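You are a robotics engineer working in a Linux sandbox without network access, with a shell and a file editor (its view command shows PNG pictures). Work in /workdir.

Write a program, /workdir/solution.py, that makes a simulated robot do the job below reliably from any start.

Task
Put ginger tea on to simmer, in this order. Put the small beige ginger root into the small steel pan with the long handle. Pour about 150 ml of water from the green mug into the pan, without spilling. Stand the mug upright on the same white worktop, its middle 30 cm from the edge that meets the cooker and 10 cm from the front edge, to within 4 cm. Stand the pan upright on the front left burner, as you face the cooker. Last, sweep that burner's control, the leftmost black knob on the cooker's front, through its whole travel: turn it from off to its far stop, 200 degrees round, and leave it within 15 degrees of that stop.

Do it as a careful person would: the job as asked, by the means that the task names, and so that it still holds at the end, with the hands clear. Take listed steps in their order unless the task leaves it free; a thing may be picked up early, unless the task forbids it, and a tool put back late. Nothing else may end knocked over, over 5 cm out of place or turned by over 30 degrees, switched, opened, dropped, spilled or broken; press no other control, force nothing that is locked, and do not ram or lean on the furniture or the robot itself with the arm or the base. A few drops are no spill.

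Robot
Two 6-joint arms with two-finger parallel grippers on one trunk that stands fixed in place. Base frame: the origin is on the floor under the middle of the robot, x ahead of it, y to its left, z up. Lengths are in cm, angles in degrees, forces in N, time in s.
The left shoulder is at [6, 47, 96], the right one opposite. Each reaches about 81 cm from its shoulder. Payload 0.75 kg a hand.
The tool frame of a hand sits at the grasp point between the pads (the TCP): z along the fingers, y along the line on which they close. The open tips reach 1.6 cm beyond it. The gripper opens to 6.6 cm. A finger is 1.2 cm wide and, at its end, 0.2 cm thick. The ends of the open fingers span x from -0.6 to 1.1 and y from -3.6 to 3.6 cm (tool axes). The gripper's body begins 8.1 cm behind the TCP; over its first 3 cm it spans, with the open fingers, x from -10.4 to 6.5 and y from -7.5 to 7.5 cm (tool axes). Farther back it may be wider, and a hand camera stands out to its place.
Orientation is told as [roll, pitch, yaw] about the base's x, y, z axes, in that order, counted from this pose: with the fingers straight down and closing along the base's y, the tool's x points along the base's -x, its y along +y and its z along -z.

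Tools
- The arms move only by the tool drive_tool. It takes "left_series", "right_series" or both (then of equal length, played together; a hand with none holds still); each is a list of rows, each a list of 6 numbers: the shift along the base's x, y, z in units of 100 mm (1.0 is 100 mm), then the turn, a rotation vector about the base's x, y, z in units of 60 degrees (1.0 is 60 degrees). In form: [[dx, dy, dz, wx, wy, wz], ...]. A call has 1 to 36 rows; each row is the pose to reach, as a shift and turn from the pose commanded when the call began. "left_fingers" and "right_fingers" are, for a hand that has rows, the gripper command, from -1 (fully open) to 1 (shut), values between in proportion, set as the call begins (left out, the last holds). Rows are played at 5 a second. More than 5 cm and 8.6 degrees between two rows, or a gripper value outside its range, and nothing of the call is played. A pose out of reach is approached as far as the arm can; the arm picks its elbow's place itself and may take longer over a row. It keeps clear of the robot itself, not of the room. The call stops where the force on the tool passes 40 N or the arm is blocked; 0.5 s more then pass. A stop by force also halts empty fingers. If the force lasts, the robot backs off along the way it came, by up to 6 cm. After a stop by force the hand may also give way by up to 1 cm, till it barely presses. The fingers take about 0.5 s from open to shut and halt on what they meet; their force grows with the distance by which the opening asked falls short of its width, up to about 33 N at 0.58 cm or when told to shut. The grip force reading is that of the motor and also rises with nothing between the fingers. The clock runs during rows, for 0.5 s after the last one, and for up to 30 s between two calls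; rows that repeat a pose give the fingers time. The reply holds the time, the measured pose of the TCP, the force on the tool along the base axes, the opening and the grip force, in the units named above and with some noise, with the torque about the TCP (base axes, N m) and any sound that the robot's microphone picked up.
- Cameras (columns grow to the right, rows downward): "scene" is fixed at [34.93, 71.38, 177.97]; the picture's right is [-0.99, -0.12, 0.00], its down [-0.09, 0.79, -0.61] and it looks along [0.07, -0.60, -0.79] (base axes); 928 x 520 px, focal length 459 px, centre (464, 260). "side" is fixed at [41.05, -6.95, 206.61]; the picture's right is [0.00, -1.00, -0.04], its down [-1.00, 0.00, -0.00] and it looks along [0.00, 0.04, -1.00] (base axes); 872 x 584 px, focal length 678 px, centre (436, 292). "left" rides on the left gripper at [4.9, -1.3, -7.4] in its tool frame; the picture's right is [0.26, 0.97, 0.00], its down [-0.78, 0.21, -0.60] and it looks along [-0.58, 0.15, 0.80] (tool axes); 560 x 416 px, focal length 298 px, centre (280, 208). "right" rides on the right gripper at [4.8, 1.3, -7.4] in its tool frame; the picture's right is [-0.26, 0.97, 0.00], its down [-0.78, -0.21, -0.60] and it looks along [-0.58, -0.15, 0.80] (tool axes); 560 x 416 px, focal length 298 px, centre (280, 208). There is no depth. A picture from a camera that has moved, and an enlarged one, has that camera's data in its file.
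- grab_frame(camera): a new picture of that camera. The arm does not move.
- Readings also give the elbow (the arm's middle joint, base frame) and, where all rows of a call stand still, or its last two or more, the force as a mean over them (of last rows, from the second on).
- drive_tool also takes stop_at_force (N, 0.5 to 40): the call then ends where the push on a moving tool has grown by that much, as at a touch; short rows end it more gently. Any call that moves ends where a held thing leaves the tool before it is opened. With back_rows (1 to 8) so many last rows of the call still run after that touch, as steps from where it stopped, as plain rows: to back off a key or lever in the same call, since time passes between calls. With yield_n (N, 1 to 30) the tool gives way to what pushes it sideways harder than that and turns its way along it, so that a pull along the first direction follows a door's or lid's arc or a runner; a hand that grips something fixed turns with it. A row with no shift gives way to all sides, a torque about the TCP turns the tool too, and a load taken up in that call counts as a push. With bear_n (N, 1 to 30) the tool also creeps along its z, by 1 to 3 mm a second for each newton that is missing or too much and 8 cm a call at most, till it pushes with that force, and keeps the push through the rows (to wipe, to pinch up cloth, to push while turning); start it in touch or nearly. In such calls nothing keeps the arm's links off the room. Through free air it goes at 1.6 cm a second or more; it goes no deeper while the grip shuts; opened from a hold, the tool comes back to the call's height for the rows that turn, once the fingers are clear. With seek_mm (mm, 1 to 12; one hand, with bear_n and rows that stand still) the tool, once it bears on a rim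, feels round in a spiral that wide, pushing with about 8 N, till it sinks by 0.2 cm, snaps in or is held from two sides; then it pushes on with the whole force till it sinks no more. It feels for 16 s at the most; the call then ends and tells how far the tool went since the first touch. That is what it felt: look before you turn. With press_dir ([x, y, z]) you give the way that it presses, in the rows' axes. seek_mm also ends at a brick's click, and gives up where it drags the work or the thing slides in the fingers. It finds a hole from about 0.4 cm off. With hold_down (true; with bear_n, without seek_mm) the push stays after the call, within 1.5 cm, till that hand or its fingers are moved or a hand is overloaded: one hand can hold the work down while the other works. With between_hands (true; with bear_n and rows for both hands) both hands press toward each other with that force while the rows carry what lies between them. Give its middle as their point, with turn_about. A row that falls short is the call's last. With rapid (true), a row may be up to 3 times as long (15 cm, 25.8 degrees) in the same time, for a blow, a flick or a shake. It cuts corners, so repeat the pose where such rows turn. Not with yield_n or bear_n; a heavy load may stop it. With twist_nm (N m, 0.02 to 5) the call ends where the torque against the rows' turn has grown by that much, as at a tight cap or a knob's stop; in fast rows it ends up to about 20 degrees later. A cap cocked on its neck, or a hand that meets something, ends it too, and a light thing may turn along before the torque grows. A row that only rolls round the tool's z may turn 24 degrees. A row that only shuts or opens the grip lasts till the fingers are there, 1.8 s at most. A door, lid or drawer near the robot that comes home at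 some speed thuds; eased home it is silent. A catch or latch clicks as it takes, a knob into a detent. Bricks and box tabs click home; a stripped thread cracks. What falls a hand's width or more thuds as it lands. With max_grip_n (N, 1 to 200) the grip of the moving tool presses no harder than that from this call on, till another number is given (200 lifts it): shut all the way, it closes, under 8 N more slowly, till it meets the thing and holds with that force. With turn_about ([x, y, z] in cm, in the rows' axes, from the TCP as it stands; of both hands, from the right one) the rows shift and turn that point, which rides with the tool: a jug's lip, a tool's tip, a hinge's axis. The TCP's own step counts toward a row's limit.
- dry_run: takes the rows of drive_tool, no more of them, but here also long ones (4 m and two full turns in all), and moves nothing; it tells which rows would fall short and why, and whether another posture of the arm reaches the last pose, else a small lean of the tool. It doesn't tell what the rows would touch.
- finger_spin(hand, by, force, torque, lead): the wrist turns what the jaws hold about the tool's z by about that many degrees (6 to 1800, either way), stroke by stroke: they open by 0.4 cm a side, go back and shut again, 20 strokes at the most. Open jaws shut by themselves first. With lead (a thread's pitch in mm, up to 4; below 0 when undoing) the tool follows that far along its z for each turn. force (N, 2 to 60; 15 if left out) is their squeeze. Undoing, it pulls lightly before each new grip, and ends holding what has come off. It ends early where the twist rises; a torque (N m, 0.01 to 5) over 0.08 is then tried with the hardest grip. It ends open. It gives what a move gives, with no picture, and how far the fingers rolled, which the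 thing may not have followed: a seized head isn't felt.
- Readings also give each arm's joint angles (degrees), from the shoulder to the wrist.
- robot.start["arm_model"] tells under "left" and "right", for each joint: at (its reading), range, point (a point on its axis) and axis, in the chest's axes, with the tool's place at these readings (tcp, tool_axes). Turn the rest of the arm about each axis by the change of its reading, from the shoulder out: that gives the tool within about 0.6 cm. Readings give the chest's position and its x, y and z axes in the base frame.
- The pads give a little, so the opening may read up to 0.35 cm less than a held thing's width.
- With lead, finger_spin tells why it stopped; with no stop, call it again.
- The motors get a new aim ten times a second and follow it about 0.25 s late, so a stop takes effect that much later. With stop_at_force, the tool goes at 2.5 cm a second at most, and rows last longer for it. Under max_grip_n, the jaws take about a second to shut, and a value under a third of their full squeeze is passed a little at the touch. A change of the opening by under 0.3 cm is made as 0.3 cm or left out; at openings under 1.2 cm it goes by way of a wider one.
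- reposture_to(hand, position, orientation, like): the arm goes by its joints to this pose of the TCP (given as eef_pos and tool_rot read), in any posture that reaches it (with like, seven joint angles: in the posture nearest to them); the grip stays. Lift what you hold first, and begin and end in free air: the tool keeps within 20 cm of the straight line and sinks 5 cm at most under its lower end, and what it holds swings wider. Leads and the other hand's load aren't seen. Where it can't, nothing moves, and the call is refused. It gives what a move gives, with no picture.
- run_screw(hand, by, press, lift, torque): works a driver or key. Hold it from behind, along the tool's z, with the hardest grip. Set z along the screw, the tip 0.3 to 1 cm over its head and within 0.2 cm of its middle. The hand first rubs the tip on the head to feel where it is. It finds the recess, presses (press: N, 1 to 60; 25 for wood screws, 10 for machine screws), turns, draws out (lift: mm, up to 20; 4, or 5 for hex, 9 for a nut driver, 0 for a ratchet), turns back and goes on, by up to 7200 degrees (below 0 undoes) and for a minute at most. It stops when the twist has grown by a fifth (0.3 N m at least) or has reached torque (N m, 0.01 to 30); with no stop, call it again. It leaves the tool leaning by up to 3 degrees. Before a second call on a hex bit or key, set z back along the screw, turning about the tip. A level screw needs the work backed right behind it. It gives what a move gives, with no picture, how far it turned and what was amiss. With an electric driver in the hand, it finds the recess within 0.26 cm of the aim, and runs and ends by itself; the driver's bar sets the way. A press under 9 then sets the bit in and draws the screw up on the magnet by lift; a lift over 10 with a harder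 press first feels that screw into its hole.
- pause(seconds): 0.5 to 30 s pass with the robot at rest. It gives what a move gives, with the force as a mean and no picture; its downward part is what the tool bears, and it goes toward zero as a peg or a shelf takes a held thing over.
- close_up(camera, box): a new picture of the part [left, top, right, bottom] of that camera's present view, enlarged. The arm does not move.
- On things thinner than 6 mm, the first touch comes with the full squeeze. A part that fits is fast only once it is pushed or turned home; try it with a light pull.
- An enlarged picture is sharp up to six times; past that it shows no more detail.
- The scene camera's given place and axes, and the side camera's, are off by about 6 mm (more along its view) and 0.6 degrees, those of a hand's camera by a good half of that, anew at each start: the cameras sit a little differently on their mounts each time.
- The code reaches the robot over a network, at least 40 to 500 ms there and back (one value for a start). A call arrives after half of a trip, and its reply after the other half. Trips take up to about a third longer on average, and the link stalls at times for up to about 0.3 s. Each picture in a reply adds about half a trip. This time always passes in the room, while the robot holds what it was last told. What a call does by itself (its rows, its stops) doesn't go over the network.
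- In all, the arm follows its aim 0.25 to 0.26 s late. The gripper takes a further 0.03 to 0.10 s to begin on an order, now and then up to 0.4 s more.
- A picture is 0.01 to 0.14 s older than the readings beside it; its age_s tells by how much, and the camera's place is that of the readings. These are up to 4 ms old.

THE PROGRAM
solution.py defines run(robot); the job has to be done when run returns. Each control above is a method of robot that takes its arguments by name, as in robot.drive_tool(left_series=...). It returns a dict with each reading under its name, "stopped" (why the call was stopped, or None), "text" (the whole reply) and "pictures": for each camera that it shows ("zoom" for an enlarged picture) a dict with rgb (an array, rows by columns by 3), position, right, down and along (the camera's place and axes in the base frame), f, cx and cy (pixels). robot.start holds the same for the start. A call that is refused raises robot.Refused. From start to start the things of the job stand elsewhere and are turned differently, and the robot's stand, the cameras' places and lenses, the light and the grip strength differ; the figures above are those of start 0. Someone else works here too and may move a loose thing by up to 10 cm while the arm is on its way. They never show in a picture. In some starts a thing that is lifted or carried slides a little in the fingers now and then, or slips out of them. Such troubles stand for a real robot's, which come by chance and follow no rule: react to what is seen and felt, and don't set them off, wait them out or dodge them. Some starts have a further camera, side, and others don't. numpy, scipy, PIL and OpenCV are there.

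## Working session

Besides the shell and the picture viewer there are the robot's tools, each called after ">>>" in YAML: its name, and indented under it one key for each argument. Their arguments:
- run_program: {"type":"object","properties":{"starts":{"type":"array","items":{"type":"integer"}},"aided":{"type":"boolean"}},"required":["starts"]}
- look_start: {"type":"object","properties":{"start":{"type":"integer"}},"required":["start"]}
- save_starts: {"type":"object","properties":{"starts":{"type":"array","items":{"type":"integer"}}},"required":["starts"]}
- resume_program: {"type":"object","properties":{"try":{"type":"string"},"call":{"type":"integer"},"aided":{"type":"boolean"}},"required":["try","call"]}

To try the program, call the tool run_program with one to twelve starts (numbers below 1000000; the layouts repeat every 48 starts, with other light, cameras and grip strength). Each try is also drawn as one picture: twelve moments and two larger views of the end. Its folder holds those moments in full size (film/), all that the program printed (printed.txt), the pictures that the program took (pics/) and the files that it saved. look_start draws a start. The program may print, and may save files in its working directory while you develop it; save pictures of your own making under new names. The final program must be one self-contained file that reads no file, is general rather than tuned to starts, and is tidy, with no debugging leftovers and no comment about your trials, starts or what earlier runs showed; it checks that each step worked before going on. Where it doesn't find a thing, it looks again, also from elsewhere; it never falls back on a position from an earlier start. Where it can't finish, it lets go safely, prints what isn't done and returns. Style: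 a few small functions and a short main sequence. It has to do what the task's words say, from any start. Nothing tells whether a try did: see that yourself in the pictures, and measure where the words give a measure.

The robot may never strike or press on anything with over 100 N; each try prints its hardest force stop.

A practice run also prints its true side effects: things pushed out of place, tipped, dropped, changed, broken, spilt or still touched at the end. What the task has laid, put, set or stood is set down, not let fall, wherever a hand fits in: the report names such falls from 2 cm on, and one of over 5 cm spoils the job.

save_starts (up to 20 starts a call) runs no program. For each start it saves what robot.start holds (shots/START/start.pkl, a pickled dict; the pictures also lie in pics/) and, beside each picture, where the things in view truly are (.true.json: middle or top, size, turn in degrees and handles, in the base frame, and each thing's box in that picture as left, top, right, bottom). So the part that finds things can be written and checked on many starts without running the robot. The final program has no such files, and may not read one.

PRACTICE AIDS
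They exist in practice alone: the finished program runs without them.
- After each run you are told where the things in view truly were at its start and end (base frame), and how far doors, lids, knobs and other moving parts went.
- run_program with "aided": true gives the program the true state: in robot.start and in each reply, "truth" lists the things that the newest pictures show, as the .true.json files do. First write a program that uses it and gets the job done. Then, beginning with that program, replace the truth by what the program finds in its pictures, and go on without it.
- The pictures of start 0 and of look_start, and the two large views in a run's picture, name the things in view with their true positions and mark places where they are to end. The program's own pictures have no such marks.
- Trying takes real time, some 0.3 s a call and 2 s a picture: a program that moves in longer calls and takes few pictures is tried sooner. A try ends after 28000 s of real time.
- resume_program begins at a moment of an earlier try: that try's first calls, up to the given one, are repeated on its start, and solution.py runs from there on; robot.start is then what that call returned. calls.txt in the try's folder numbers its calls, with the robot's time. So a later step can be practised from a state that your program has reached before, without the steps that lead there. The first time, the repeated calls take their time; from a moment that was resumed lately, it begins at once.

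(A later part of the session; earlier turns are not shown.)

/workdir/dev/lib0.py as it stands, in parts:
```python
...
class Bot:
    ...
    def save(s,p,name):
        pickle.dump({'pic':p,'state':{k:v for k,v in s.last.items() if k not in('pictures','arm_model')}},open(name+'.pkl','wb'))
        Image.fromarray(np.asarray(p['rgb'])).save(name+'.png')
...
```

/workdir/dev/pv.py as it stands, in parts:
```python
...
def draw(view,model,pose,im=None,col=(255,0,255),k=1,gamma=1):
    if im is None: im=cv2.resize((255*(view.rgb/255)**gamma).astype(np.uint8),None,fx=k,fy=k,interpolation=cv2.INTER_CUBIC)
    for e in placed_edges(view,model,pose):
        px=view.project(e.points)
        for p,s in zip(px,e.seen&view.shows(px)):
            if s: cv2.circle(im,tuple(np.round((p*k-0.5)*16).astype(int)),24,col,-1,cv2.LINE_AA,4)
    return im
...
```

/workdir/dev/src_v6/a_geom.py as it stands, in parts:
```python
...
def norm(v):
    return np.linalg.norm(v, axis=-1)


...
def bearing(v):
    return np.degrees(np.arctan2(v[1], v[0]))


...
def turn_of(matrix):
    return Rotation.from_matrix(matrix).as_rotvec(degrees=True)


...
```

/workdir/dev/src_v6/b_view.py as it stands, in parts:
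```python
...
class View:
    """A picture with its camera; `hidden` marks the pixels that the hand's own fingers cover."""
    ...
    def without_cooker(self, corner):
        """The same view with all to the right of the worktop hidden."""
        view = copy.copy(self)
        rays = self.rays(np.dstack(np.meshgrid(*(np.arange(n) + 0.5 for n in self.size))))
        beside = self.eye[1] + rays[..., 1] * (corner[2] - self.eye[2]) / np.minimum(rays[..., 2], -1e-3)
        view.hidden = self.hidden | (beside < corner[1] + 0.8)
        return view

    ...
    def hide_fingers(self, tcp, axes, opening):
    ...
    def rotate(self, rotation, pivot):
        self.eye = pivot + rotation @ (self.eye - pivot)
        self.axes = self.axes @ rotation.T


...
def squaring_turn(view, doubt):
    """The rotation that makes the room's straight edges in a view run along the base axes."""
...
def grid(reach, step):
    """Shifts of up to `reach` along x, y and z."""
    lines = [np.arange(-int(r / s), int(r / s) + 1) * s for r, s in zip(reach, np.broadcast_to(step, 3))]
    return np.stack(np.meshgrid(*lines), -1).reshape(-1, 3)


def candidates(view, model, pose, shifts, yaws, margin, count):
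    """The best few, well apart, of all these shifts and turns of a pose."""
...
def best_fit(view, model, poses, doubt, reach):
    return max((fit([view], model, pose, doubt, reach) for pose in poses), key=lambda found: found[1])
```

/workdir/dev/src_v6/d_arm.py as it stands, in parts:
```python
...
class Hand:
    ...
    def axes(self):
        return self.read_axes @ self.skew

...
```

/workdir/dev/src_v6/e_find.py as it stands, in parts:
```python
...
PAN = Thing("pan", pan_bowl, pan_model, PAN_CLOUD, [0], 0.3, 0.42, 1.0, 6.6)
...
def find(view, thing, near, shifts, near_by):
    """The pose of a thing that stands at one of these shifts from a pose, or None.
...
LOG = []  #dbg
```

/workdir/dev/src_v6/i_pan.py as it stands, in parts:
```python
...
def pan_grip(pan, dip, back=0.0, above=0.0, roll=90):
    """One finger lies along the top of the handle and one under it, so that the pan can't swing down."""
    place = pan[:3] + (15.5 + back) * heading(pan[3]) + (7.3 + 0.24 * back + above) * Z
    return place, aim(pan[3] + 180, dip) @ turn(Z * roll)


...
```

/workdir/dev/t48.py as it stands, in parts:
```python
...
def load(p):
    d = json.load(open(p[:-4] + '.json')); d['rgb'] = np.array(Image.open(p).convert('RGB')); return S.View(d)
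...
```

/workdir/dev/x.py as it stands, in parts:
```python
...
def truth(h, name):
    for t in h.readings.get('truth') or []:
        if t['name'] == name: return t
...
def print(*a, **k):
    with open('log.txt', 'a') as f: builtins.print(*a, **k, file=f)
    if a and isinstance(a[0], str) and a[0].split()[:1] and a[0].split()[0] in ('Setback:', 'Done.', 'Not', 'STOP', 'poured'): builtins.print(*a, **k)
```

View /workdir/dev/a.png

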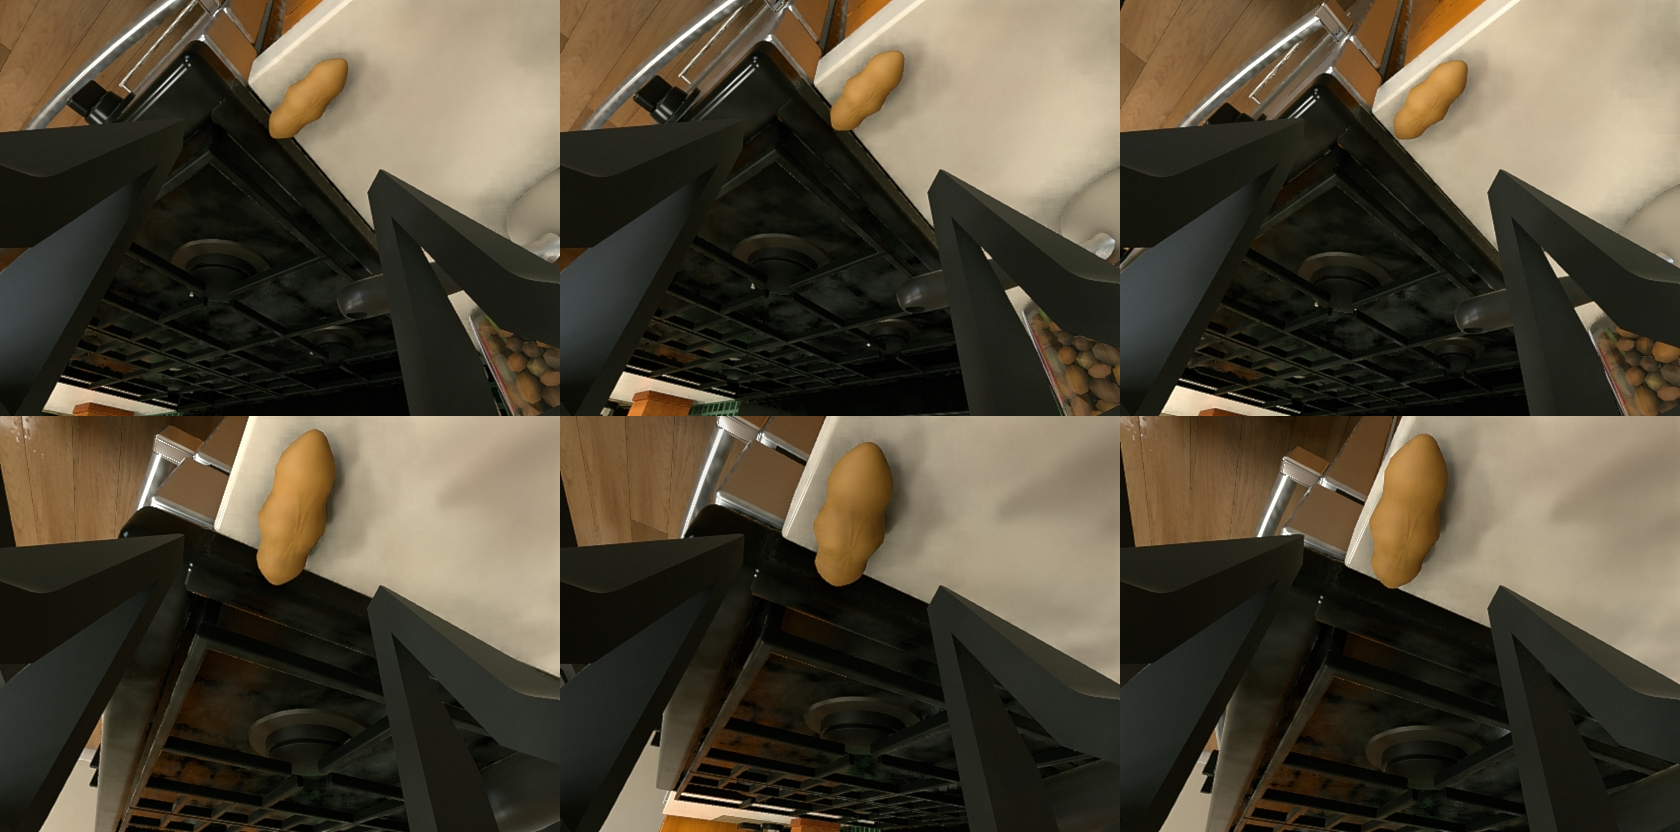

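```bash
cd /workdir
cat dev/t48.py | head -60; cat dev/pv.py | head -60; cat src/e_find.py; cat runs/099_start33612/pics/149_right.json
```

```text
# collects mug close-ups with fitted poses
import sys, glob, json, os, pickle
import numpy as np
from PIL import Image
from multiprocessing import Pool
sys.path.insert(0, 'dev')
import final_v5 as S
def load(p):
    d = json.load(open(p[:-4] + '.json')); d['rgb'] = np.array(Image.open(p).convert('RGB')); return S.View(d)
def views(item):
    v, z = load(item['a']), load(item['b'])
    v.rotate(item['R'], v.eye); z.rotate(item['R'], z.eye)
    return v, z
def one(ab):
    a, b = ab
    v, z = load(a), load(b)
    aimed = z.rays(z.size[None] / 2.0)[0]
    R = S.squaring_turn(v, 3.0)
    at = z.eye + aimed * (S.WORKTOP_Z + 7 - z.eye[2]) / aimed[2] - 7 * S.Z
    v.rotate(R, v.eye); z.rotate(R, z.eye)
    best = S.find(v, S.MUG, np.r_[at, 150, 0, 0], S.grid((4, 4, 1.6), 0.8), True)
    if best is None: return None
    mug, score = S.fit([v, z], S.mug_model, best, [1, 1, 1, 5, 0, 0], 0.3)
    depth, plain = S.water_depth(z, mug)
    return dict(a=a, b=b, R=R, mug=mug, score=score, depth=depth, plain=plain, run=a.split('/')[1])
if __name__ == '__main__':
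    jobs = []
    for r in sys.argv[1:]:
        for run in sorted(glob.glob(f'runs/{r}_*')):
            pics = sorted(glob.glob(run + '/pics/*.png'))
            jobs += [(a, b) for a, b in zip(pics, pics[1:]) if a.endswith('left.png') and b.endswith('zoom.png') and not a.endswith('000_left.png')]
    print(len(jobs))
    with Pool(os.cpu_count()) as p: out = [o for o in p.map(one, jobs) if o]
    pickle.dump(out, open('dev/mugs.pkl', 'wb')); print(len(out))
import sys; sys.path.insert(0,'/workdir/dev')
from common import *
import common
for f in sorted(glob.glob('/workdir/src/[a-y]_*.py')): exec(compile(open(f).read(),f,'exec'))
def draw(view,model,pose,im=None,col=(255,0,255),k=1,gamma=1):
    if im is None: im=cv2.resize((255*(view.rgb/255)**gamma).astype(np.uint8),None,fx=k,fy=k,interpolation=cv2.INTER_CUBIC)
    for e in placed_edges(view,model,pose):
        px=view.project(e.points)
        for p,s in zip(px,e.seen&view.shows(px)):
            if s: cv2.circle(im,tuple(np.round((p*k-0.5)*16).astype(int)),24,col,-1,cv2.LINE_AA,4)
    return im
def crop(im,view,P,r,k=1,size=None):
    u,v=view.project(np.asarray(P,float))*k; s=int(r*view.scale(np.asarray(P,float))*k)
    out=cv2.getRectSubPix(im,(2*s,2*s),(float(u),float(v)))
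    return cv2.resize(out,(size,size),interpolation=cv2.INTER_AREA) if size else out
def handview(d,h,doubt=3.0):
    v=View(d['pic']); p,R=tool(d,h); v.hide_fingers(p,R,d['state'][h+'_grip_width'])
    E=squaring_turn(v,doubt); v.rotate(E,p); return v,E,p,R
def truemug(t): return np.r_[np.array(t['centre'][:2])-1.9*az(t['yaw'])[:2],t['foot_top_z'][0],t['yaw'],0,0]
def truepan(t): return np.r_[np.array(t['handles'][0][:2])-16.0*az(t['yaw'])[:2],t['foot_top_z'][0],t['yaw'],0,0]
def pk(run,n):
    d=pickle.load(open(sorted(glob.glob(f'/workdir/runs/{run}*'))[-1]+f'/p{n:03d}.pkl','rb')); return d
def hv(d,h,skew=None,level=True):
    v=View(d['pic']); p,R=tool(d,h); v.hide_fingers(p,R,d['state'][h+'_grip_width'])
    sk=d['skew'] if skew is None else skew
    E=R@sk@R.T
    if level: E=squaring_turn(v,3.0)
    v.rotate(E,p); return v,R.T@E@R,p,R
def tr(d,name): return th(d['state']['truth'],name)


# ---------------------------------------------------------------- finding things

# `body` is the part of `model` that is sought first, turned by each of `yaws`, to within `margin`.
Thing = namedtuple("Thing", "name body model cloud yaws margin sure least_width free_width")
MUG = Thing("mug", mug_body, mug_model, MUG_CLOUD, [0], 0.7, 0.33, 0.35, 2.3)
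PAN = Thing("pan", pan_bowl, pan_model, PAN_CLOUD, [0], 0.3, 0.42, 1.0, 6.6)
BOWL = PAN._replace(model=pan_bowl, sure=0.38)
GINGER = Thing("ginger", ginger_model, ginger_model, GINGER_CLOUD, range(0, 180, 15), 0.6, 0.45, 1.0, 4.2)


def find(view, thing, near, shifts, near_by):
    """The pose of a thing that stands at one of these shifts from a pose, or None.

    From near by, its height is fitted too, and a fainter outline will do, the more so where it was expected.
    """
    spots = candidates(view, thing.body, np.r_[near[:4], 0, 0], shifts, thing.yaws, thing.margin, 6)
    if thing.model is not thing.body:
        around = grid((1.8 * thing.margin,) * 2 + (0,), 0.6 * thing.margin + 0.1)
        spots = [search(view, thing.model, spot, around, range(0, 360, 5), 0.38) for spot in spots]

    def certainty(found):
        pose, score = found
        return score / thing.sure / (1 if not near_by else 0.75 if norm(pose[:2] - near[:2]) > 2 else 0.55)
    doubt = [2, 2, near_by, 15 * (thing is not BOWL), 0, 0]
    pose, score = max((fit([view], thing.model, spot, doubt, 0.6) for spot in spots), key=certainty)
    pose[3] = wrap(pose[3])
    LOG.append((thing.name, pose, score))  #dbg
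    return pose if certainty((pose, score)) > 1 else None


def find_corner(view):
    pose = search(view, corner_model, np.r_[38, -5, WORKTOP_Z, 0, 0, 0], grid((20, 35, 0), 0.7), [0], 0.8)
    pose, score = fit([view], corner_model, pose, [2, 2, 0, 0, 0, 0])
    LOG.append(('corner', pose, score))  #dbg
    return pose[:3] if score > 0.5 else None
LOG = []  #dbg
{"position": [35.41, -4.78, 108.95], "right": [-0.6449, 0.7567, 0.1074], "down": [0.2447, 0.0713, 0.967], "along": [0.7241, 0.6499, -0.2312], "f": 297.8, "cx": 280.0, "cy": 208.0, "age_s": 0.037}
```

```bash
cd /workdir && cat src/b_view.py | sed -n 1,252p; sed -n 1,118p src/c_models.py
```

```text
# ---------------------------------------------------------------- pictures

def sample(image, pixels):
    return ndimage.map_coordinates(image, [pixels[..., 1] - 0.5, pixels[..., 0] - 0.5], order=1, mode="nearest")


class View:
    """A picture with its camera; `hidden` marks the pixels that the hand's own fingers cover."""

    def __init__(self, picture):
        self.rgb = np.asarray(picture["rgb"], np.float32)
        self.eye = np.array(picture["position"], float)
        self.axes = np.array([picture[k] for k in ("right", "down", "along")], float)
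        self.f, self.centre = picture["f"], np.array([picture["cx"], picture["cy"]], float)
        self.size = np.array(self.rgb.shape[1::-1])
        self.hidden = np.zeros(self.rgb.shape[:2], np.uint8)
        self.maps = {}

    def project(self, points):
        c = (points - self.eye) @ self.axes.T
        return self.centre + self.f * c[..., :2] / np.maximum(c[..., 2:], 0.05)

    def rays(self, pixels):
        return unit((pixels - self.centre) / self.f @ self.axes[:2] + self.axes[2])

    def scale(self, points):
        """Pixels to the cm at these points."""
        return self.f / np.maximum((points - self.eye) @ self.axes[2], 1.0)

    def box(self, place, radius):
        """A part of the picture, of the picture's shape, that holds this much round a place."""
        half = np.minimum(radius * self.scale(place) * self.size / self.size[1], self.size / 2)
        middle = np.clip(self.project(place), half, self.size - half)
        return np.r_[middle - half, middle + half].round().astype(int).tolist()

    def shows(self, pixels):
        inside = np.all((pixels > 1) & (pixels < self.size - 1), -1)
        u, v = np.moveaxis(np.clip(pixels, 0, self.size - 1).astype(int), -1, 0)
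        return inside & (self.hidden[v, u] == 0)

    def read(self, quality, pixels):
        """How green, dark, ... the picture is at these pixels, for the light that falls there."""
        if quality not in self.maps:
            light = cv2.blur(self.rgb.mean(2), (61, 61)) + 25
            channels = np.moveaxis(cv2.GaussianBlur(self.rgb, (0, 0), 0.7), -1, 0)
            self.maps[quality] = QUALITIES[quality](*channels) / light
        return sample(self.maps[quality], pixels)

    def without_cooker(self, corner):
        """The same view with all to the right of the worktop hidden."""
        view = copy.copy(self)
        rays = self.rays(np.dstack(np.meshgrid(*(np.arange(n) + 0.5 for n in self.size))))
        beside = self.eye[1] + rays[..., 1] * (corner[2] - self.eye[2]) / np.minimum(rays[..., 2], -1e-3)
        view.hidden = self.hidden | (beside < corner[1] + 0.8)
        return view

    def hide(self, points):
        outline = self.project(points).clip(-5000, 5000).astype(np.int32)
        cv2.fillConvexPoly(self.hidden, cv2.convexHull(outline), 1)

    def hide_fingers(self, tcp, axes, opening):
        ribs = [(1.8, -0.8, 0.8, -0.15, 0.45), (-3.5, -3.5, 2.3, 0.2, 2.7), (-5.5, -4.6, 3.1, 0.4, 3.1),
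                (-7.0, -4.6, 3.0, 0.5, 3.1)]
        for side in (-1, 1):
            corners = np.array([(x, side * (opening / 2 + y), z)
                                for z, *box in ribs for x in box[:2] for y in box[2:]])
            self.hide(tcp + corners @ axes.T)
        smooth = cv2.medianBlur(self.rgb.astype(np.uint8), 5).astype(float)
        grey = (smooth.max(2) < 150) & (np.ptp(smooth, axis=2) < 12 + 0.33 * smooth.max(2))
        self.hidden = cv2.dilate(cv2.dilate(self.hidden, np.ones((9, 9))) & grey, np.ones((9, 9)))

    def rotate(self, rotation, pivot):
        self.eye = pivot + rotation @ (self.eye - pivot)
        self.axes = self.axes @ rotation.T


QUALITIES = {
    "green": lambda r, g, b: 3 * np.maximum(g - r, -0.1 * g),
    "dark": lambda r, g, b: -0.45 * (r + g + b),
    "tan": lambda r, g, b: 2.5 * np.minimum(0.8 * r - b, 4 * (g - 0.5 * r)),
    "pale": lambda r, g, b: 3 * r,
    "white": lambda r, g, b: 1.3 * np.minimum(np.minimum(r, g), b),
}


def squaring_turn(view, doubt):
    """The rotation that makes the room's straight edges in a view run along the base axes."""
    grey = np.sqrt(view.rgb.mean(2) * 255).astype(np.uint8)
    found = cv2.createLineSegmentDetector().detect(grey)[0]
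    if found is None:
        return np.eye(3)
    ends = found.reshape(-1, 2, 2) + 0.5
    length = norm(ends[:, 1] - ends[:, 0])
    keep = (length > 12) & view.shows(ends.mean(1))
    if keep.sum() < 5:
        return np.eye(3)
    rays, length = view.rays(ends[keep]), length[keep]
    normals = unit(np.cross(rays[:, 0], rays[:, 1]))
    noise = np.hypot(0.5 / length, 0.004)[:, None] * np.sqrt(1 - unit(rays.sum(1)) ** 2).clip(0.2)
    doubt = np.radians(doubt)
    steps = np.linspace(-2.4, 2.4, 15) * doubt
    tries = np.stack(np.meshgrid(steps, steps, steps), -1).reshape(-1, 3)
    misses = (normals + np.cross(tries[:, None], normals)) / (noise + 0.17 * doubt)
    votes = np.exp(-0.5 * (misses ** 2).min(2)) @ np.minimum(length, 80)
    best = Rotation.from_rotvec(tries[np.argmax(votes * np.exp(-0.02 * (norm(tries) / doubt) ** 2))])
    each = np.arange(len(normals))
    for width in (4, 3, 3, 2, 1.5, 1.5, 1.5):
        n = best.apply(normals)
        axis = np.abs(n / noise).argmin(1)
        miss = (n / noise)[each, axis]
        slope = np.cross(n, np.eye(3)[axis]) / noise[each, axis, None]
        weighted = slope.T / (1 + (miss / width) ** 2) ** 2
        step = np.linalg.solve(weighted @ slope + np.eye(3) / doubt ** 2,
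                               weighted @ miss + best.as_rotvec() / doubt ** 2)
        best = Rotation.from_rotvec(-step) * best
    return best.as_matrix()


# ---------------------------------------------------------------- fitting outlines to pictures
# A pose is [x, y, z, yaw, lean about x, lean about y]. A model takes the camera's place in the
# thing's own frame and gives the edges seen from there.

Edge = namedtuple("Edge", "points inward seen quality")


def axes_of(pose):
    return turn([pose[4], pose[5], 0]) @ turn(Z * pose[3])


def pose_of(place, axes):
    lean = swing_between(Z, axes[:, 2])
    return np.r_[place, bearing(turn(-lean) @ axes[:, 0]), lean[:2]]


def curve_edge(points, inward, eye, quality, seen=True):
    """An edge along a curve; the quality is higher on the side that `inward` points to."""
    across = unit(np.cross(np.gradient(points, axis=0), points - eye))
    across *= np.where((across * inward).sum(1) < 0, -1, 1)[:, None]
    return Edge(points, across, np.broadcast_to(seen, len(points)), quality)


def bar_edges(spine, half_width, half_depth, eye, quality):
    """Both sides of a bar of oval section whose spine lies in the x-z plane."""
    along = unit(np.gradient(spine, axis=0))
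    across = unit(np.cross(along, spine - eye))
    reach = np.hypot(half_width * across[:, 1], half_depth * (across * np.cross(along, Y)).sum(1))
    return [Edge(spine + s * reach[:, None] * across, -s * across, np.ones(len(spine), bool), quality)
            for s in (1, -1)]


def hull_edge(points, eye, quality):
    """The outline of a convex body."""
    sight = aim(bearing(points.mean(0) - eye), angle_between(Z, points.mean(0) - eye) - 90)
    local = (points - eye) @ sight
    flat = local[:, :2] / np.maximum(local[:, 2:], 0.5)
    corners = ConvexHull(flat).vertices
    corners = np.r_[corners, corners[0]]
    length = np.r_[0, np.cumsum(norm(np.diff(flat[corners], axis=0)))]
    at = np.linspace(0, length[-1], 48, endpoint=False)
    outline = np.column_stack([np.interp(at, length, column) for column in points[corners].T])
    return curve_edge(outline, points.mean(0) - outline, eye, quality)


def resample(table, count):
    table = np.array(table, float)
    at = np.linspace(0, len(table) - 1, count)
    return np.column_stack([np.interp(at, np.arange(len(table)), column) for column in table.T])


def placed_edges(view, model, pose):
    axes = axes_of(pose)
    return [Edge(pose[:3] + e.points @ axes.T, e.inward @ axes.T, e.seen, e.quality)
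            for e in model((view.eye - pose[:3]) @ axes)]


def contrast(view, model, pose, shifts, margin):
    """For each shift of the pose, how plainly the picture shows the model's outline (at most 1)."""
    total, count, expected = 0, 0, 0
    for edge in placed_edges(view, model, pose):
        points, step = edge.points[edge.seen] + shifts[:, None], margin * edge.inward[edge.seen]
        inner, outer = view.project(points + step), view.project(points - step)
        rise = view.read(edge.quality.strip("~"), inner) - view.read(edge.quality.strip("~"), outer)
        rise = 0.5 * np.tanh(np.abs(rise) * 3) if "~" in edge.quality else np.tanh(rise * 1.5)
        shown = view.shows(inner) & view.shows(outer)
        total, count, expected = total + (rise * shown).sum(1), count + shown.sum(1), expected + len(edge.seen)
    return total / np.maximum(0.5 * (count + expected), 1)


def grid(reach, step):
    """Shifts of up to `reach` along x, y and z."""
    lines = [np.arange(-int(r / s), int(r / s) + 1) * s for r, s in zip(reach, np.broadcast_to(step, 3))]
    return np.stack(np.meshgrid(*lines), -1).reshape(-1, 3)


def candidates(view, model, pose, shifts, yaws, margin, count):
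    """The best few, well apart, of all these shifts and turns of a pose."""
    poses = [pose + np.r_[0, 0, 0, yaw, 0, 0] for yaw in yaws]
    scores = np.array([contrast(view, model, p, shifts, margin) for p in poses])
    found = []
    for _ in range(count):
        i, j = np.unravel_index(scores.argmax(), scores.shape)
        found.append(poses[i] + np.r_[shifts[j], 0, 0, 0])
        scores[:, norm(shifts - shifts[j]) < 1.5] = -1
    return found


def search(view, model, pose, shifts, yaws, margin):
    return candidates(view, model, pose, shifts, yaws, margin, 1)[0]


def edge_offsets(view, edge, reach):
    """How far inward of each point of an edge the picture has a step, and how clear that is."""
    offsets = np.linspace(-1.5, 1.5, 31) * reach
    pixels = view.project(edge.points[:, None] + offsets[:, None] * edge.inward[:, None])
    profile = view.read(edge.quality.strip("~"), pixels)
    width = np.clip(1.0 / np.median(view.scale(edge.points)) / (0.1 * reach), 1.2, 4)
    rise = ndimage.gaussian_filter1d(profile, width, order=1, mode="nearest") * width * 2.5
    rise = np.abs(rise) if "~" in edge.quality else rise
    peak = (rise * np.exp(-0.5 * (offsets / reach) ** 2))[:, 2:-2].argmax(1) + 2
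    before, at, after = (rise[np.arange(len(peak)), peak + k] for k in (-1, 0, 1))
    exact = peak + np.clip(0.5 * (after - before) / np.maximum(2 * at - before - after, 1e-6), -1, 1)
    clear = np.clip((at - 0.05) / 0.15, 0, 1)
    return (exact - 15) * 0.1 * reach, clear, edge.seen & view.shows(pixels[:, 10:21]).all(1)


def fit(views, model, pose, doubt, reach=0.8):
    """Settles a pose on the edges in the views. Gives it with the share of the outline that agrees."""
    start, doubt = np.array(pose, float), np.array(doubt, float)
    pose, free = start.copy(), np.flatnonzero(doubt)
    for reach in reach * np.array([1, 1, 0.7, 0.5, 0.35, 0.25, 0.25]):
        slopes, misses, weights, counted, seen = [], [], [], [], 0
        spins = np.radians([turn_of(axes_of(pose + 0.01 * step) @ axes_of(pose).T) * 100 for step in np.eye(6)[3:]])
        for view in views:
            for edge in placed_edges(view, model, pose):
                near = max(reach, 2 / np.median(view.scale(edge.points)))
                miss, clear, shown = edge_offsets(view, edge, near)
                slopes.append(np.c_[edge.inward, np.cross(edge.points - pose[:3], edge.inward) @ spins.T][:, free])
                misses.append(miss)
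                weights.append(clear * shown / (1 + (2 * miss / near) ** 2) ** 2)
                counted.append(shown)
                seen += edge.seen.sum()
        slope, miss, weight = np.vstack(slopes), np.concatenate(misses), np.concatenate(weights)
        weighted, prior = slope.T * weight / 0.15 ** 2, 1 / doubt[free] ** 2
        pose[free] += np.linalg.solve(weighted @ slope + np.diag(prior),
                                      weighted @ miss - prior * (pose - start)[free])
    return pose, weight.sum() / max(np.concatenate(counted).sum(), 0.5 * seen)


def best_fit(view, model, poses, doubt, reach):
    return max((fit([view], model, pose, doubt, reach) for pose in poses), key=lambda found: found[1])


# ---------------------------------------------------------------- the things' shapes

MUG_EAR = resample([(4.3, 0, 7.7), (5.3, 0, 8.05), (6.3, 0, 7.75), (6.95, 0, 6.8), (7.15, 0, 5.5),
                    (6.75, 0, 4.1), (6.0, 0, 3.0), (5.2, 0, 2.3), (4.3, 0, 1.95)], 17)
PAN_GRIP = resample([(9.4, 0, 5.5, 1.2), (11, 0, 5.95, 1.15), (13, 0, 6.5, 1.33), (15, 0, 7.1, 1.48),
                     (17, 0, 7.65, 1.52), (19, 0, 8.2, 1.5), (20.3, 0, 8.55, 1.4)], 22)
PAN_GRIP_SKIN = np.vstack([[x, 0, z] + heading(np.arange(0, 360, 15)) @ [wide * Y, wide * (0.7 * Z - 0.2 * X), 0 * X]
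                           for x, _, z, wide in [*PAN_GRIP[::3], (21.2, 0, 8.8, 0.95), (21.7, 0, 8.95, 0.3)]])


def before_cylinder(points, eye, radius, height):
    """Which points have an upright cylinder on their line of sight, before or behind them."""
    ray = points - eye
    nearest = -(ray[:, :2] @ eye[:2]) / (ray[:, :2] ** 2).sum(1)
    rise = np.where(np.abs(ray[:, 2]) < 1e-6, 1e-6, ray[:, 2])
    ends = np.sort(np.column_stack([-eye[2] / rise, (height - eye[2]) / rise]), 1)
    t = np.clip(nearest, ends[:, 0], ends[:, 1])
    return norm(eye[:2] + t[:, None] * ray[:, :2]) < radius


def mug_body(eye):
    facing = bearing(eye)
    half = np.degrees(np.arccos(MUG_RADIUS / max(norm(eye[:2]), MUG_RADIUS + 0.1)))
    heights = np.linspace(1, MUG_HEIGHT - 0.5, 14)[:, None] * Z
    edges = [curve_edge(MUG_RADIUS * heading(a) + heights, -heading(a), eye, "green")
             for a in (facing - half, facing + half)]
    front = heading(facing + np.linspace(-0.9, 0.9, 20) * half)
    around = heading(facing + np.linspace(-180, 180, 36, endpoint=False))
    if eye[2] > -2.5:
        foot = curve_edge(3.32 * front + 0.55 * Z, Z, eye, "green")
        edges.append(foot._replace(points=foot.points - 0.55 * foot.inward))
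    else:
        edges.append(curve_edge(3.35 * around, around, eye, "green"))
    if eye[2] > MUG_HEIGHT + 1.5:
        edges.append(curve_edge(3.75 * around + MUG_HEIGHT * Z, around, eye, "green"))
    else:
        edges.append(curve_edge(3.85 * front + (MUG_HEIGHT - 0.05) * Z, -Z, eye, "green"))
    return edges


def mug_ear(eye):
    return [e._replace(seen=~before_cylinder(e.points, eye, MUG_RADIUS + 0.2, MUG_HEIGHT))
            for e in bar_edges(MUG_EAR, 0.75, 0.45, eye, "green")]


def mug_model(eye):
    return mug_body(eye) + mug_ear(eye)


def pan_handle(eye):
    edges = bar_edges(PAN_GRIP[:, :3], PAN_GRIP[:, 3], 1.05, eye, "dark")
    arc = np.radians(np.linspace(20, 160, 6))
    root = np.column_stack([9.1 - 0.25 * np.sin(arc), 1.1 * np.cos(arc), 5.4 + 0.9 * np.sin(arc)])
    return edges + [curve_edge(root, X, eye, "dark")]


def pan_handle_end_on(eye):
    return [hull_edge(PAN_GRIP_SKIN, eye, "dark")]


def pan_bowl(eye, spout=0.0):
    angles = np.linspace(-180, 180, 48, endpoint=False)
    spout = spout * np.exp(-((angles + 90) / 17) ** 2)
    rim = (PAN_RADIUS + spout)[:, None] * heading(angles) + PAN_HEIGHT * Z
    far = heading(bearing(eye) + 180 + np.linspace(-70, 70, 16))
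    floor = 6.1 * far + 0.5 * Z
    at_rim = floor + (eye - floor) * (PAN_HEIGHT - 0.5) / max(eye[2] - 0.5, 0.1)
    return [curve_edge(rim, -heading(angles), eye, "~dark"),
            curve_edge(floor, Z, eye, "~dark", norm(at_rim[:, :2]) < 6)]


def pan_model(eye):
    return pan_handle(eye) + pan_bowl(eye, spout=0.85)


def ginger_model(eye):
    around = heading(np.linspace(0, 360, 28, endpoint=False))
    radii, centre = np.array([3.2, 1.35, 1.05]), 1.05 * Z
    towards = unit((eye - centre) / radii)
    side = unit(np.cross(towards, X + 0.01 * Y))
    ring = around[:, :1] * side + around[:, 1:2] * np.cross(towards, side)
    return [curve_edge(centre + ring * radii, -ring * radii, eye, "tan")]


def burner_model(eye):
    """The part of a burner's pale ring that its cap doesn't hide."""
    around = heading(bearing(eye) + np.linspace(-120, 120, 42))
    return [curve_edge(5.6 * around, -around, eye, "pale")]


def corner_model(eye):
    """The worktop's corner between its front edge and the cooker."""
    run = np.linspace(1, 32, 32)[:, None]
    face = Z * (eye[0] < 0)
    return [curve_edge(run * X + 0.4 * Y, Y, eye, "white"), curve_edge(run * Y - 2.9 * face, X + face, eye, "white")]


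def dial_model(eye):
    """The dial plate of a cooker knob; z is the knob's axis, x is up. Its foot is lost against a dark gap."""
    around = heading(np.linspace(-140, 140, 41))
    return [curve_edge(DIAL_RADIUS * around + 0.2 * Z, -around, eye, "dark")]


def mark_model(eye):
    """The yellow mark on a knob's bar."""
    line = np.linspace(0.6, 1.6, 12)[:, None] * X + 2.9 * Z
    return [curve_edge(line + 0.14 * s * Y, -s * Y, eye, "tan") for s in (1, -1)]


# ---------------------------------------------------------------- keeping clear

def block(xs, ys, zs):
    lines = [np.linspace(low, high, int((high - low) / 1.2) + 2) for low, high in (xs, ys, zs)]
    return np.stack(np.meshgrid(*lines), -1).reshape(-1, 3)


def tube(radius, low, high):
```

```bash
cd /workdir && cat > dev/t60.py <<'E'
# redo the pan sightings of a final-build run offline
import sys, json, numpy as np
sys.path.insert(0,'/workdir/dev')
from pv import *
from PIL import Image
np.set_printoptions(precision=2,suppress=True)
MOUNT=np.array([[-0.26,0.97,0.0],[-0.78,-0.21,-0.60],[-0.58,-0.15,0.80]])
u,_,vt=np.linalg.svd(MOUNT); MOUNT=u@vt
def hview(p,level=True):
    d=json.load(open(p+'.json')); d['rgb']=np.array(Image.open(p+'.png').convert('RGB')); v=View(d)
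    R=v.axes.T@MOUNT; tcp=v.eye-R@[4.8,1.3,-7.4]
    v.hide_fingers(tcp,R,6.6); E=squaring_turn(v,3.0); v.rotate(E,tcp); return v,tcp,E@R,turn_of(R.T@E@R)
if __name__=='__main__':
  D='/workdir/runs/099_start33612/pics/'
  corner=np.array([31.4,1.3,91.4]); truth=np.array([57,18,91.4,-125,0,0.])
  ims=[]
  for a,b in (('149','153'),('179','186')):
    v,tcp,R,sk=hview(D+a+'_right')
    shifts=grid((11,11,3),(0.345,0.345,1)); x,y,_=(truth[:3]+shifts-corner).T; shifts=shifts[(x>0)&(y>0)&(x<37)]
    pan=find(v.without_cooker(corner),PAN,truth,shifts,True); print(a,'tcp',tcp,'skew',sk,'pan',pan,LOG[-1][2])
    ims.append(draw(v,pan_model,pan))
    v,tcp,R,sk=hview(D+b+'_right')
    print(b,'tcp',tcp,'skew',sk,'asked',pan_grip(pan,27,9,1.2)[0])
    spots = candidates(v, pan_handle_end_on, pan, grid((1.8, 1.8, 2.8), 0.3), [0], 0.2, 3)
    seen, score = best_fit(v, pan_handle_end_on, spots, [0.5, 0.5, 0.5, 0, 0, 0], 0.4)
    print('   seen',seen,score)
    ims.append(draw(v,pan_handle_end_on,seen))
    spots = candidates(v, pan_handle_end_on, truth, grid((4, 4, 4), 0.3), [0], 0.2, 5)
    s2, score = best_fit(v, pan_handle_end_on, spots, [0.5, 0.5, 0.5, 0, 0, 0], 0.4)
    print('   wide',s2,score)
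    ims.append(draw(v,pan_handle_end_on,s2))
  Image.fromarray(np.vstack([np.hstack(ims[:3]),np.hstack(ims[3:])])).save('/workdir/dev/a.png')
E
python3 dev/t60.py
```

```text
149 tcp [ 41.77   0.95 106.46] skew [0.23 0.19 4.42] pan [  55.39   17.86   92.57 -130.24    0.      0.  ] 0.5570095438352306
153 tcp [ 42.21   2.38 100.71] skew [ 0.64 -1.61  5.2 ] asked [ 39.56  -0.84 103.23]
   seen [  54.53   18.81   92.04 -130.24    0.      0.  ] 0.4667432755375643
   wide [  53.06   19.89   92.11 -125.      0.      0.  ] 0.3723824903691872
179 tcp [ 40.3    0.99 107.11] skew [-0.61  1.1   4.45] pan [  55.72   18.66   91.93 -130.62    0.      0.  ] 0.6101696301553187
186 tcp [ 39.94   0.08 102.1 ] skew [ 1.15 -1.42  5.36] asked [ 39.76   0.07 102.59]
   seen [  54.32   18.79   92.09 -130.62    0.      0.  ] 0.5531944131032108
   wide [  60.62   19.05   92.33 -125.      0.      0.  ] 0.3827824721480504
```

View /workdir/dev/a.png

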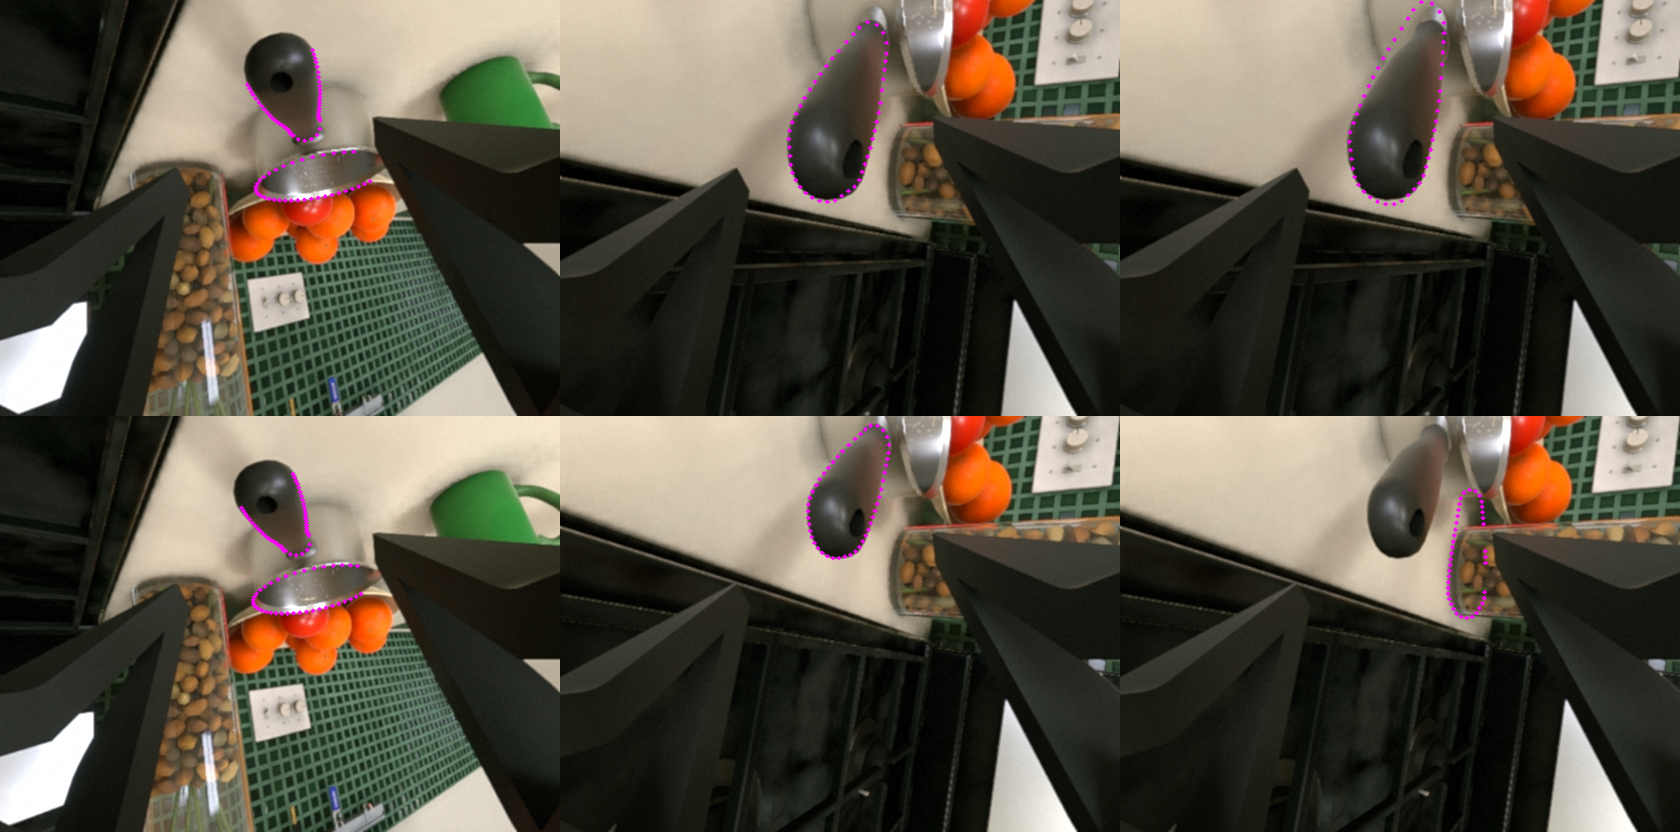

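```bash
cd /workdir && cat > dev/t61.py <<'E'
# collects near-look + handle pictures, and fits both from jittered priors
import sys, os, json, pickle, numpy as np
sys.path.insert(0,'/workdir/dev')
from t60 import *
from multiprocessing import Pool
def axes_only(p):
    d=json.load(open(p+'.json')); A=np.array([d[k] for k in ('right','down','along')]); R=A.T@MOUNT
    return np.array(d['position'])-R@[4.8,1.3,-7.4],R
def pairs(run):
    ps=[p[:-4] for p in sorted(glob.glob(run+'/pics/*_right.png'))]
    out=[]
    for a,b in zip(ps,ps[1:]):
        (ta,Ra),(tb,Rb)=axes_only(a),axes_only(b)
        if abs(Rb[2,1])>0.8 and abs(Ra[2,1])<0.2 and 30<bearing(Rb[:,2])<80 and 98<tb[2]<106: out.append((a,b))
    return out
CORN={}
for c,ls in {(31,-19):[6,9],(31,-9):[1,24,45],(31,-4):[43],(31,1):[4,5,7,10,11,12,13,14,15,16,18,19,26,28,32,33,34,35,40,47],(31,6):[23],(36,-14):[2,46],(36,-4):[27,37],(36,1):[17,20,44],(36,6):[3,21,29,31,38,39,41,42],(41,-9):[0,8,22,25,30,36]}.items():
    for l in ls: CORN[l]=np.array([*c,91.4])
def corner_of(p): return CORN[int(p.split('_start')[1].split('/')[0])%48]
def one(ab):
    a,b=ab; corner=corner_of(a); rng=np.random.default_rng(0)
    v,tcp,R,sk=hview(a); w,tcp2,R2,sk2=hview(b); res=[]
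    for k in range(4):
        prior=np.r_[corner+[26,17,0]+rng.normal(0,[1,1,0.7]),-125,0,0]
        shifts=grid((11,11,3),(0.345,0.345,1)); x,y,_=(prior[:3]+shifts-corner).T; shifts=shifts[(x>0)&(y>0)&(x<37)]
        find(v.without_cooker(corner),PAN,prior,shifts,True); res.append(np.r_[LOG[-1][1][:4],LOG[-1][2]])
    return a,b,np.array(res),tcp2
if __name__=='__main__':
    jobs=[x for r in sys.argv[1:] for run in sorted(glob.glob(f'/workdir/runs/{r}_*')) for x in pairs(run)]
    print(len(jobs),os.cpu_count())
    with Pool(os.cpu_count()) as p: out=p.map(one,jobs)
    pickle.dump(out,open('/workdir/dev/pans.pkl','wb'))
    for a,b,res,tcp in out:
        best=res[res[:,4].argmax()]; d=norm(res[:,:3]-best[:3])
        print(a.split('/')[3],'best',best[:3]-corner_of(a),round(best[3]),round(best[4],2),'off',d.round(1),'sc',res[:,4].round(2),'live',norm(pan_grip(np.r_[best[:4],0,0],27,9,1.2)[0]-tcp).round(1))
E
time OMP_NUM_THREADS=1 python3 dev/t61.py 094 098 099 089
```

```text
49 2
094_start24000 best [25.89 16.63  0.48] -125 0.46 off [0.1 0.4 0.  0.5] sc [0.44 0.45 0.46 0.44] live 0.7
094_start24002 best [25.01 16.01  0.1 ] -124 0.49 off [0.3 0.  1.8 0.7] sc [0.47 0.49 0.46 0.48] live 0.1
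094_start24003 best [24.55 16.53 -0.4 ] -121 0.58 off [0.  0.  0.2 0. ] sc [0.58 0.58 0.58 0.58] live 0.4
094_start24006 best [25.22 16.69 -0.47] -125 0.5 off [0.5 0.  4.3 0.1] sc [0.49 0.5  0.41 0.49] live 0.4
094_start24007 best [25.9  16.31  0.01] -125 0.53 off [0.1 0.2 0.6 0. ] sc [0.53 0.52 0.52 0.53] live 0.4
094_start24017 best [24.78 15.99  0.81] -125 0.62 off [0.  0.  0.  0.1] sc [0.62 0.62 0.62 0.62] live 0.3
094_start24021 best [25.27 16.14  0.14] -126 0.48 off [0.3 0.1 0.1 0. ] sc [0.47 0.48 0.48 0.48] live 0.4
094_start24023 best [25.49 17.08 -0.13] -125 0.48 off [0.2 0.2 0.5 0. ] sc [0.47 0.48 0.47 0.48] live 0.3
094_start24024 best [24.97 17.64 -0.4 ] -121 0.51 off [0.  0.  0.  0.1] sc [0.51 0.51 0.51 0.51] live 0.4
094_start24027 best [24.3  18.52  0.08] -117 0.5 off [0.  0.2 0.  0.4] sc [0.5  0.5  0.5  0.48] live 0.3
094_start24030 best [24.58 16.7   1.18] -123 0.52 off [0.  0.1 0.  0.1] sc [0.52 0.52 0.51 0.51] live 0.4
094_start24043 best [24.71 17.4   0.17] -122 0.52 off [0.  0.7 0.  0.7] sc [0.52 0.51 0.52 0.52] live 0.7
098_start28801 best [25.02 16.34 -0.03] -123 0.54 off [0.1 0.  4.  0. ] sc [0.53 0.54 0.41 0.54] live 0.1
098_start28804 best [24.75 16.67  0.26] -121 0.63 off [0.  0.1 0.  0.2] sc [0.63 0.63 0.63 0.63] live 0.2
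098_start28808 best [25.81 17.51  0.23] -125 0.51 off [0.2 0.  0.2 0.3] sc [0.5  0.51 0.49 0.48] live 0.4
098_start28809 best [25.57 17.06 -0.34] -124 0.55 off [0.  0.1 0.2 0.1] sc [0.55 0.54 0.54 0.54] live 0.4
098_start28820 best [25.33 16.94 -0.17] -123 0.57 off [0.1 0.  3.6 0. ] sc [0.57 0.57 0.44 0.57] live 0.2
098_start28825 best [25.89 17.35 -0.05] -125 0.51 off [0.1 0.1 0.1 0. ] sc [0.51 0.51 0.51 0.51] live 0.4
098_start28827 best [23.27 18.22  0.59] -119 0.49 off [0.1 0.  0.2 0. ] sc [0.48 0.49 0.49 0.49] live 0.5
098_start28831 best [25.53 17.45 -0.51] -126 0.49 off [0.1 0.  0.1 0. ] sc [0.47 0.48 0.46 0.49] live 0.4
098_start28837 best [25.   16.78  0.56] -124 0.53 off [0.2 0.  4.3 0. ] sc [0.52 0.51 0.39 0.53] live 0.5
098_start28839 best [25.65 17.17  0.45] -125 0.48 off [0.  0.1 0.  0.1] sc [0.48 0.46 0.48 0.47] live 0.3
098_start28845 best [24.52 16.41 -0.1 ] -119 0.62 off [0.  0.  0.1 0.1] sc [0.62 0.62 0.62 0.62] live 0.3
098_start28846 best [25.02 16.62  0.63] -127 0.55 off [0.  0.  0.  0.1] sc [0.55 0.55 0.55 0.55] live 0.5
099_start33601 best [25.4  16.32 -0.19] -127 0.59 off [0.  0.  0.2 0.1] sc [0.59 0.59 0.59 0.59] live 0.2
099_start33605 best [24.98 15.93  0.33] -124 0.59 off [0. 0. 0. 0.] sc [0.59 0.58 0.59 0.59] live 0.4
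099_start33606 best [24.96 16.3  -0.51] -125 0.51 off [0.1 0.1 0.1 0. ] sc [0.51 0.51 0.5  0.51] live 0.4
099_start33612 best [24.52 16.96  1.11] -130 0.57 off [0.  0.  4.4 0.2] sc [0.57 0.57 0.49 0.56] live 4.7
099_start33612 best [24.59 17.56  0.59] -131 0.61 off [0.  0.1 0.  0.1] sc [0.61 0.61 0.61 0.61] live 0.6
099_start33622 best [25.   16.18  0.98] -126 0.59 off [0.  0.  3.6 0. ] sc [0.59 0.59 0.44 0.59] live 0.2
099_start33623 best [25.23 16.67  0.19] -125 0.52 off [0.1 0.2 4.6 0. ] sc [0.52 0.52 0.41 0.52] live 0.5
099_start33636 best [25.57 16.82  0.16] -125 0.58 off [0.  0.  0.3 0.2] sc [0.58 0.57 0.57 0.57] live 0.4
099_start33638 best [24.94 16.87  0.07] -128 0.52 off [0.  0.  4.1 0.9] sc [0.52 0.51 0.45 0.49] live 0.1
099_start33641 best [24.4  16.13 -0.15] -116 0.54 off [0.  0.1 0.  0.1] sc [0.54 0.53 0.54 0.54] live 0.2
099_start33643 best [25.43 17.78  0.11] -125 0.52 off [0.2 0.2 0.2 0. ] sc [0.51 0.51 0.51 0.52] live 0.5
099_start33644 best [24.84 17.71  0.16] -117 0.53 off [0.  0.1 0.  0.1] sc [0.52 0.51 0.53 0.52] live 0.2
099_start33647 best [25.37 16.97  0.88] -126 0.61 off [0.1 0.  0.  0.1] sc [0.61 0.61 0.61 0.6 ] live 0.3
089_start19208 best [24.99 16.3   0.67] -125 0.65 off [0.1 0.1 0.1 0. ] sc [0.65 0.64 0.64 0.65] live 0.2
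089_start19209 best [25.41 16.89 -0.35] -125 0.51 off [0.2 0.4 3.9 0. ] sc [0.51 0.51 0.41 0.51] live 0.2
089_start19212 best [24.55 16.95  0.98] -129 0.6 off [0.2 0.  0.2 0.1] sc [0.59 0.6  0.6  0.6 ] live 0.3
089_start19220 best [25.03 16.84 -0.15] -123 0.58 off [0.  0.1 0.  0.1] sc [0.58 0.58 0.58 0.57] live 0.2
089_start19235 best [25.05 16.52  0.3 ] -125 0.54 off [0.  0.1 0.  0.1] sc [0.54 0.54 0.54 0.54] live 0.2
089_start19236 best [25.63 16.25  0.64] -125 0.61 off [0.1 0.1 0.1 0. ] sc [0.61 0.6  0.61 0.61] live 0.2
089_start19238 best [25.87 17.21  0.37] -126 0.51 off [0.  0.  0.1 0. ] sc [0.48 0.46 0.5  0.51] live 0.3
089_start19240 best [24.18 17.39  0.22] -128 0.58 off [0.  0.1 0.  0.1] sc [0.58 0.57 0.58 0.57] live 0.2
089_start19242 best [25.66 16.56  0.59] -125 0.49 off [0.4 0.  1.9 0.5] sc [0.48 0.49 0.4  0.47] live 0.3
089_start19243 best [24.54 16.85  0.39] -121 0.62 off [0.  0.  0.  0.1] sc [0.61 0.61 0.62 0.61] live 0.2
089_start19245 best [24.57 17.42 -0.05] -119 0.51 off [0.1 0.1 0.  0.2] sc [0.46 0.46 0.51 0.45] live 0.3
089_start19246 best [25.24 16.62  0.74] -126 0.61 off [0.1 0.  0.1 0. ] sc [0.61 0.61 0.61 0.61] live 0.3
real	2m34.503s
user	4m5.169s
sys	0m11.965s
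```

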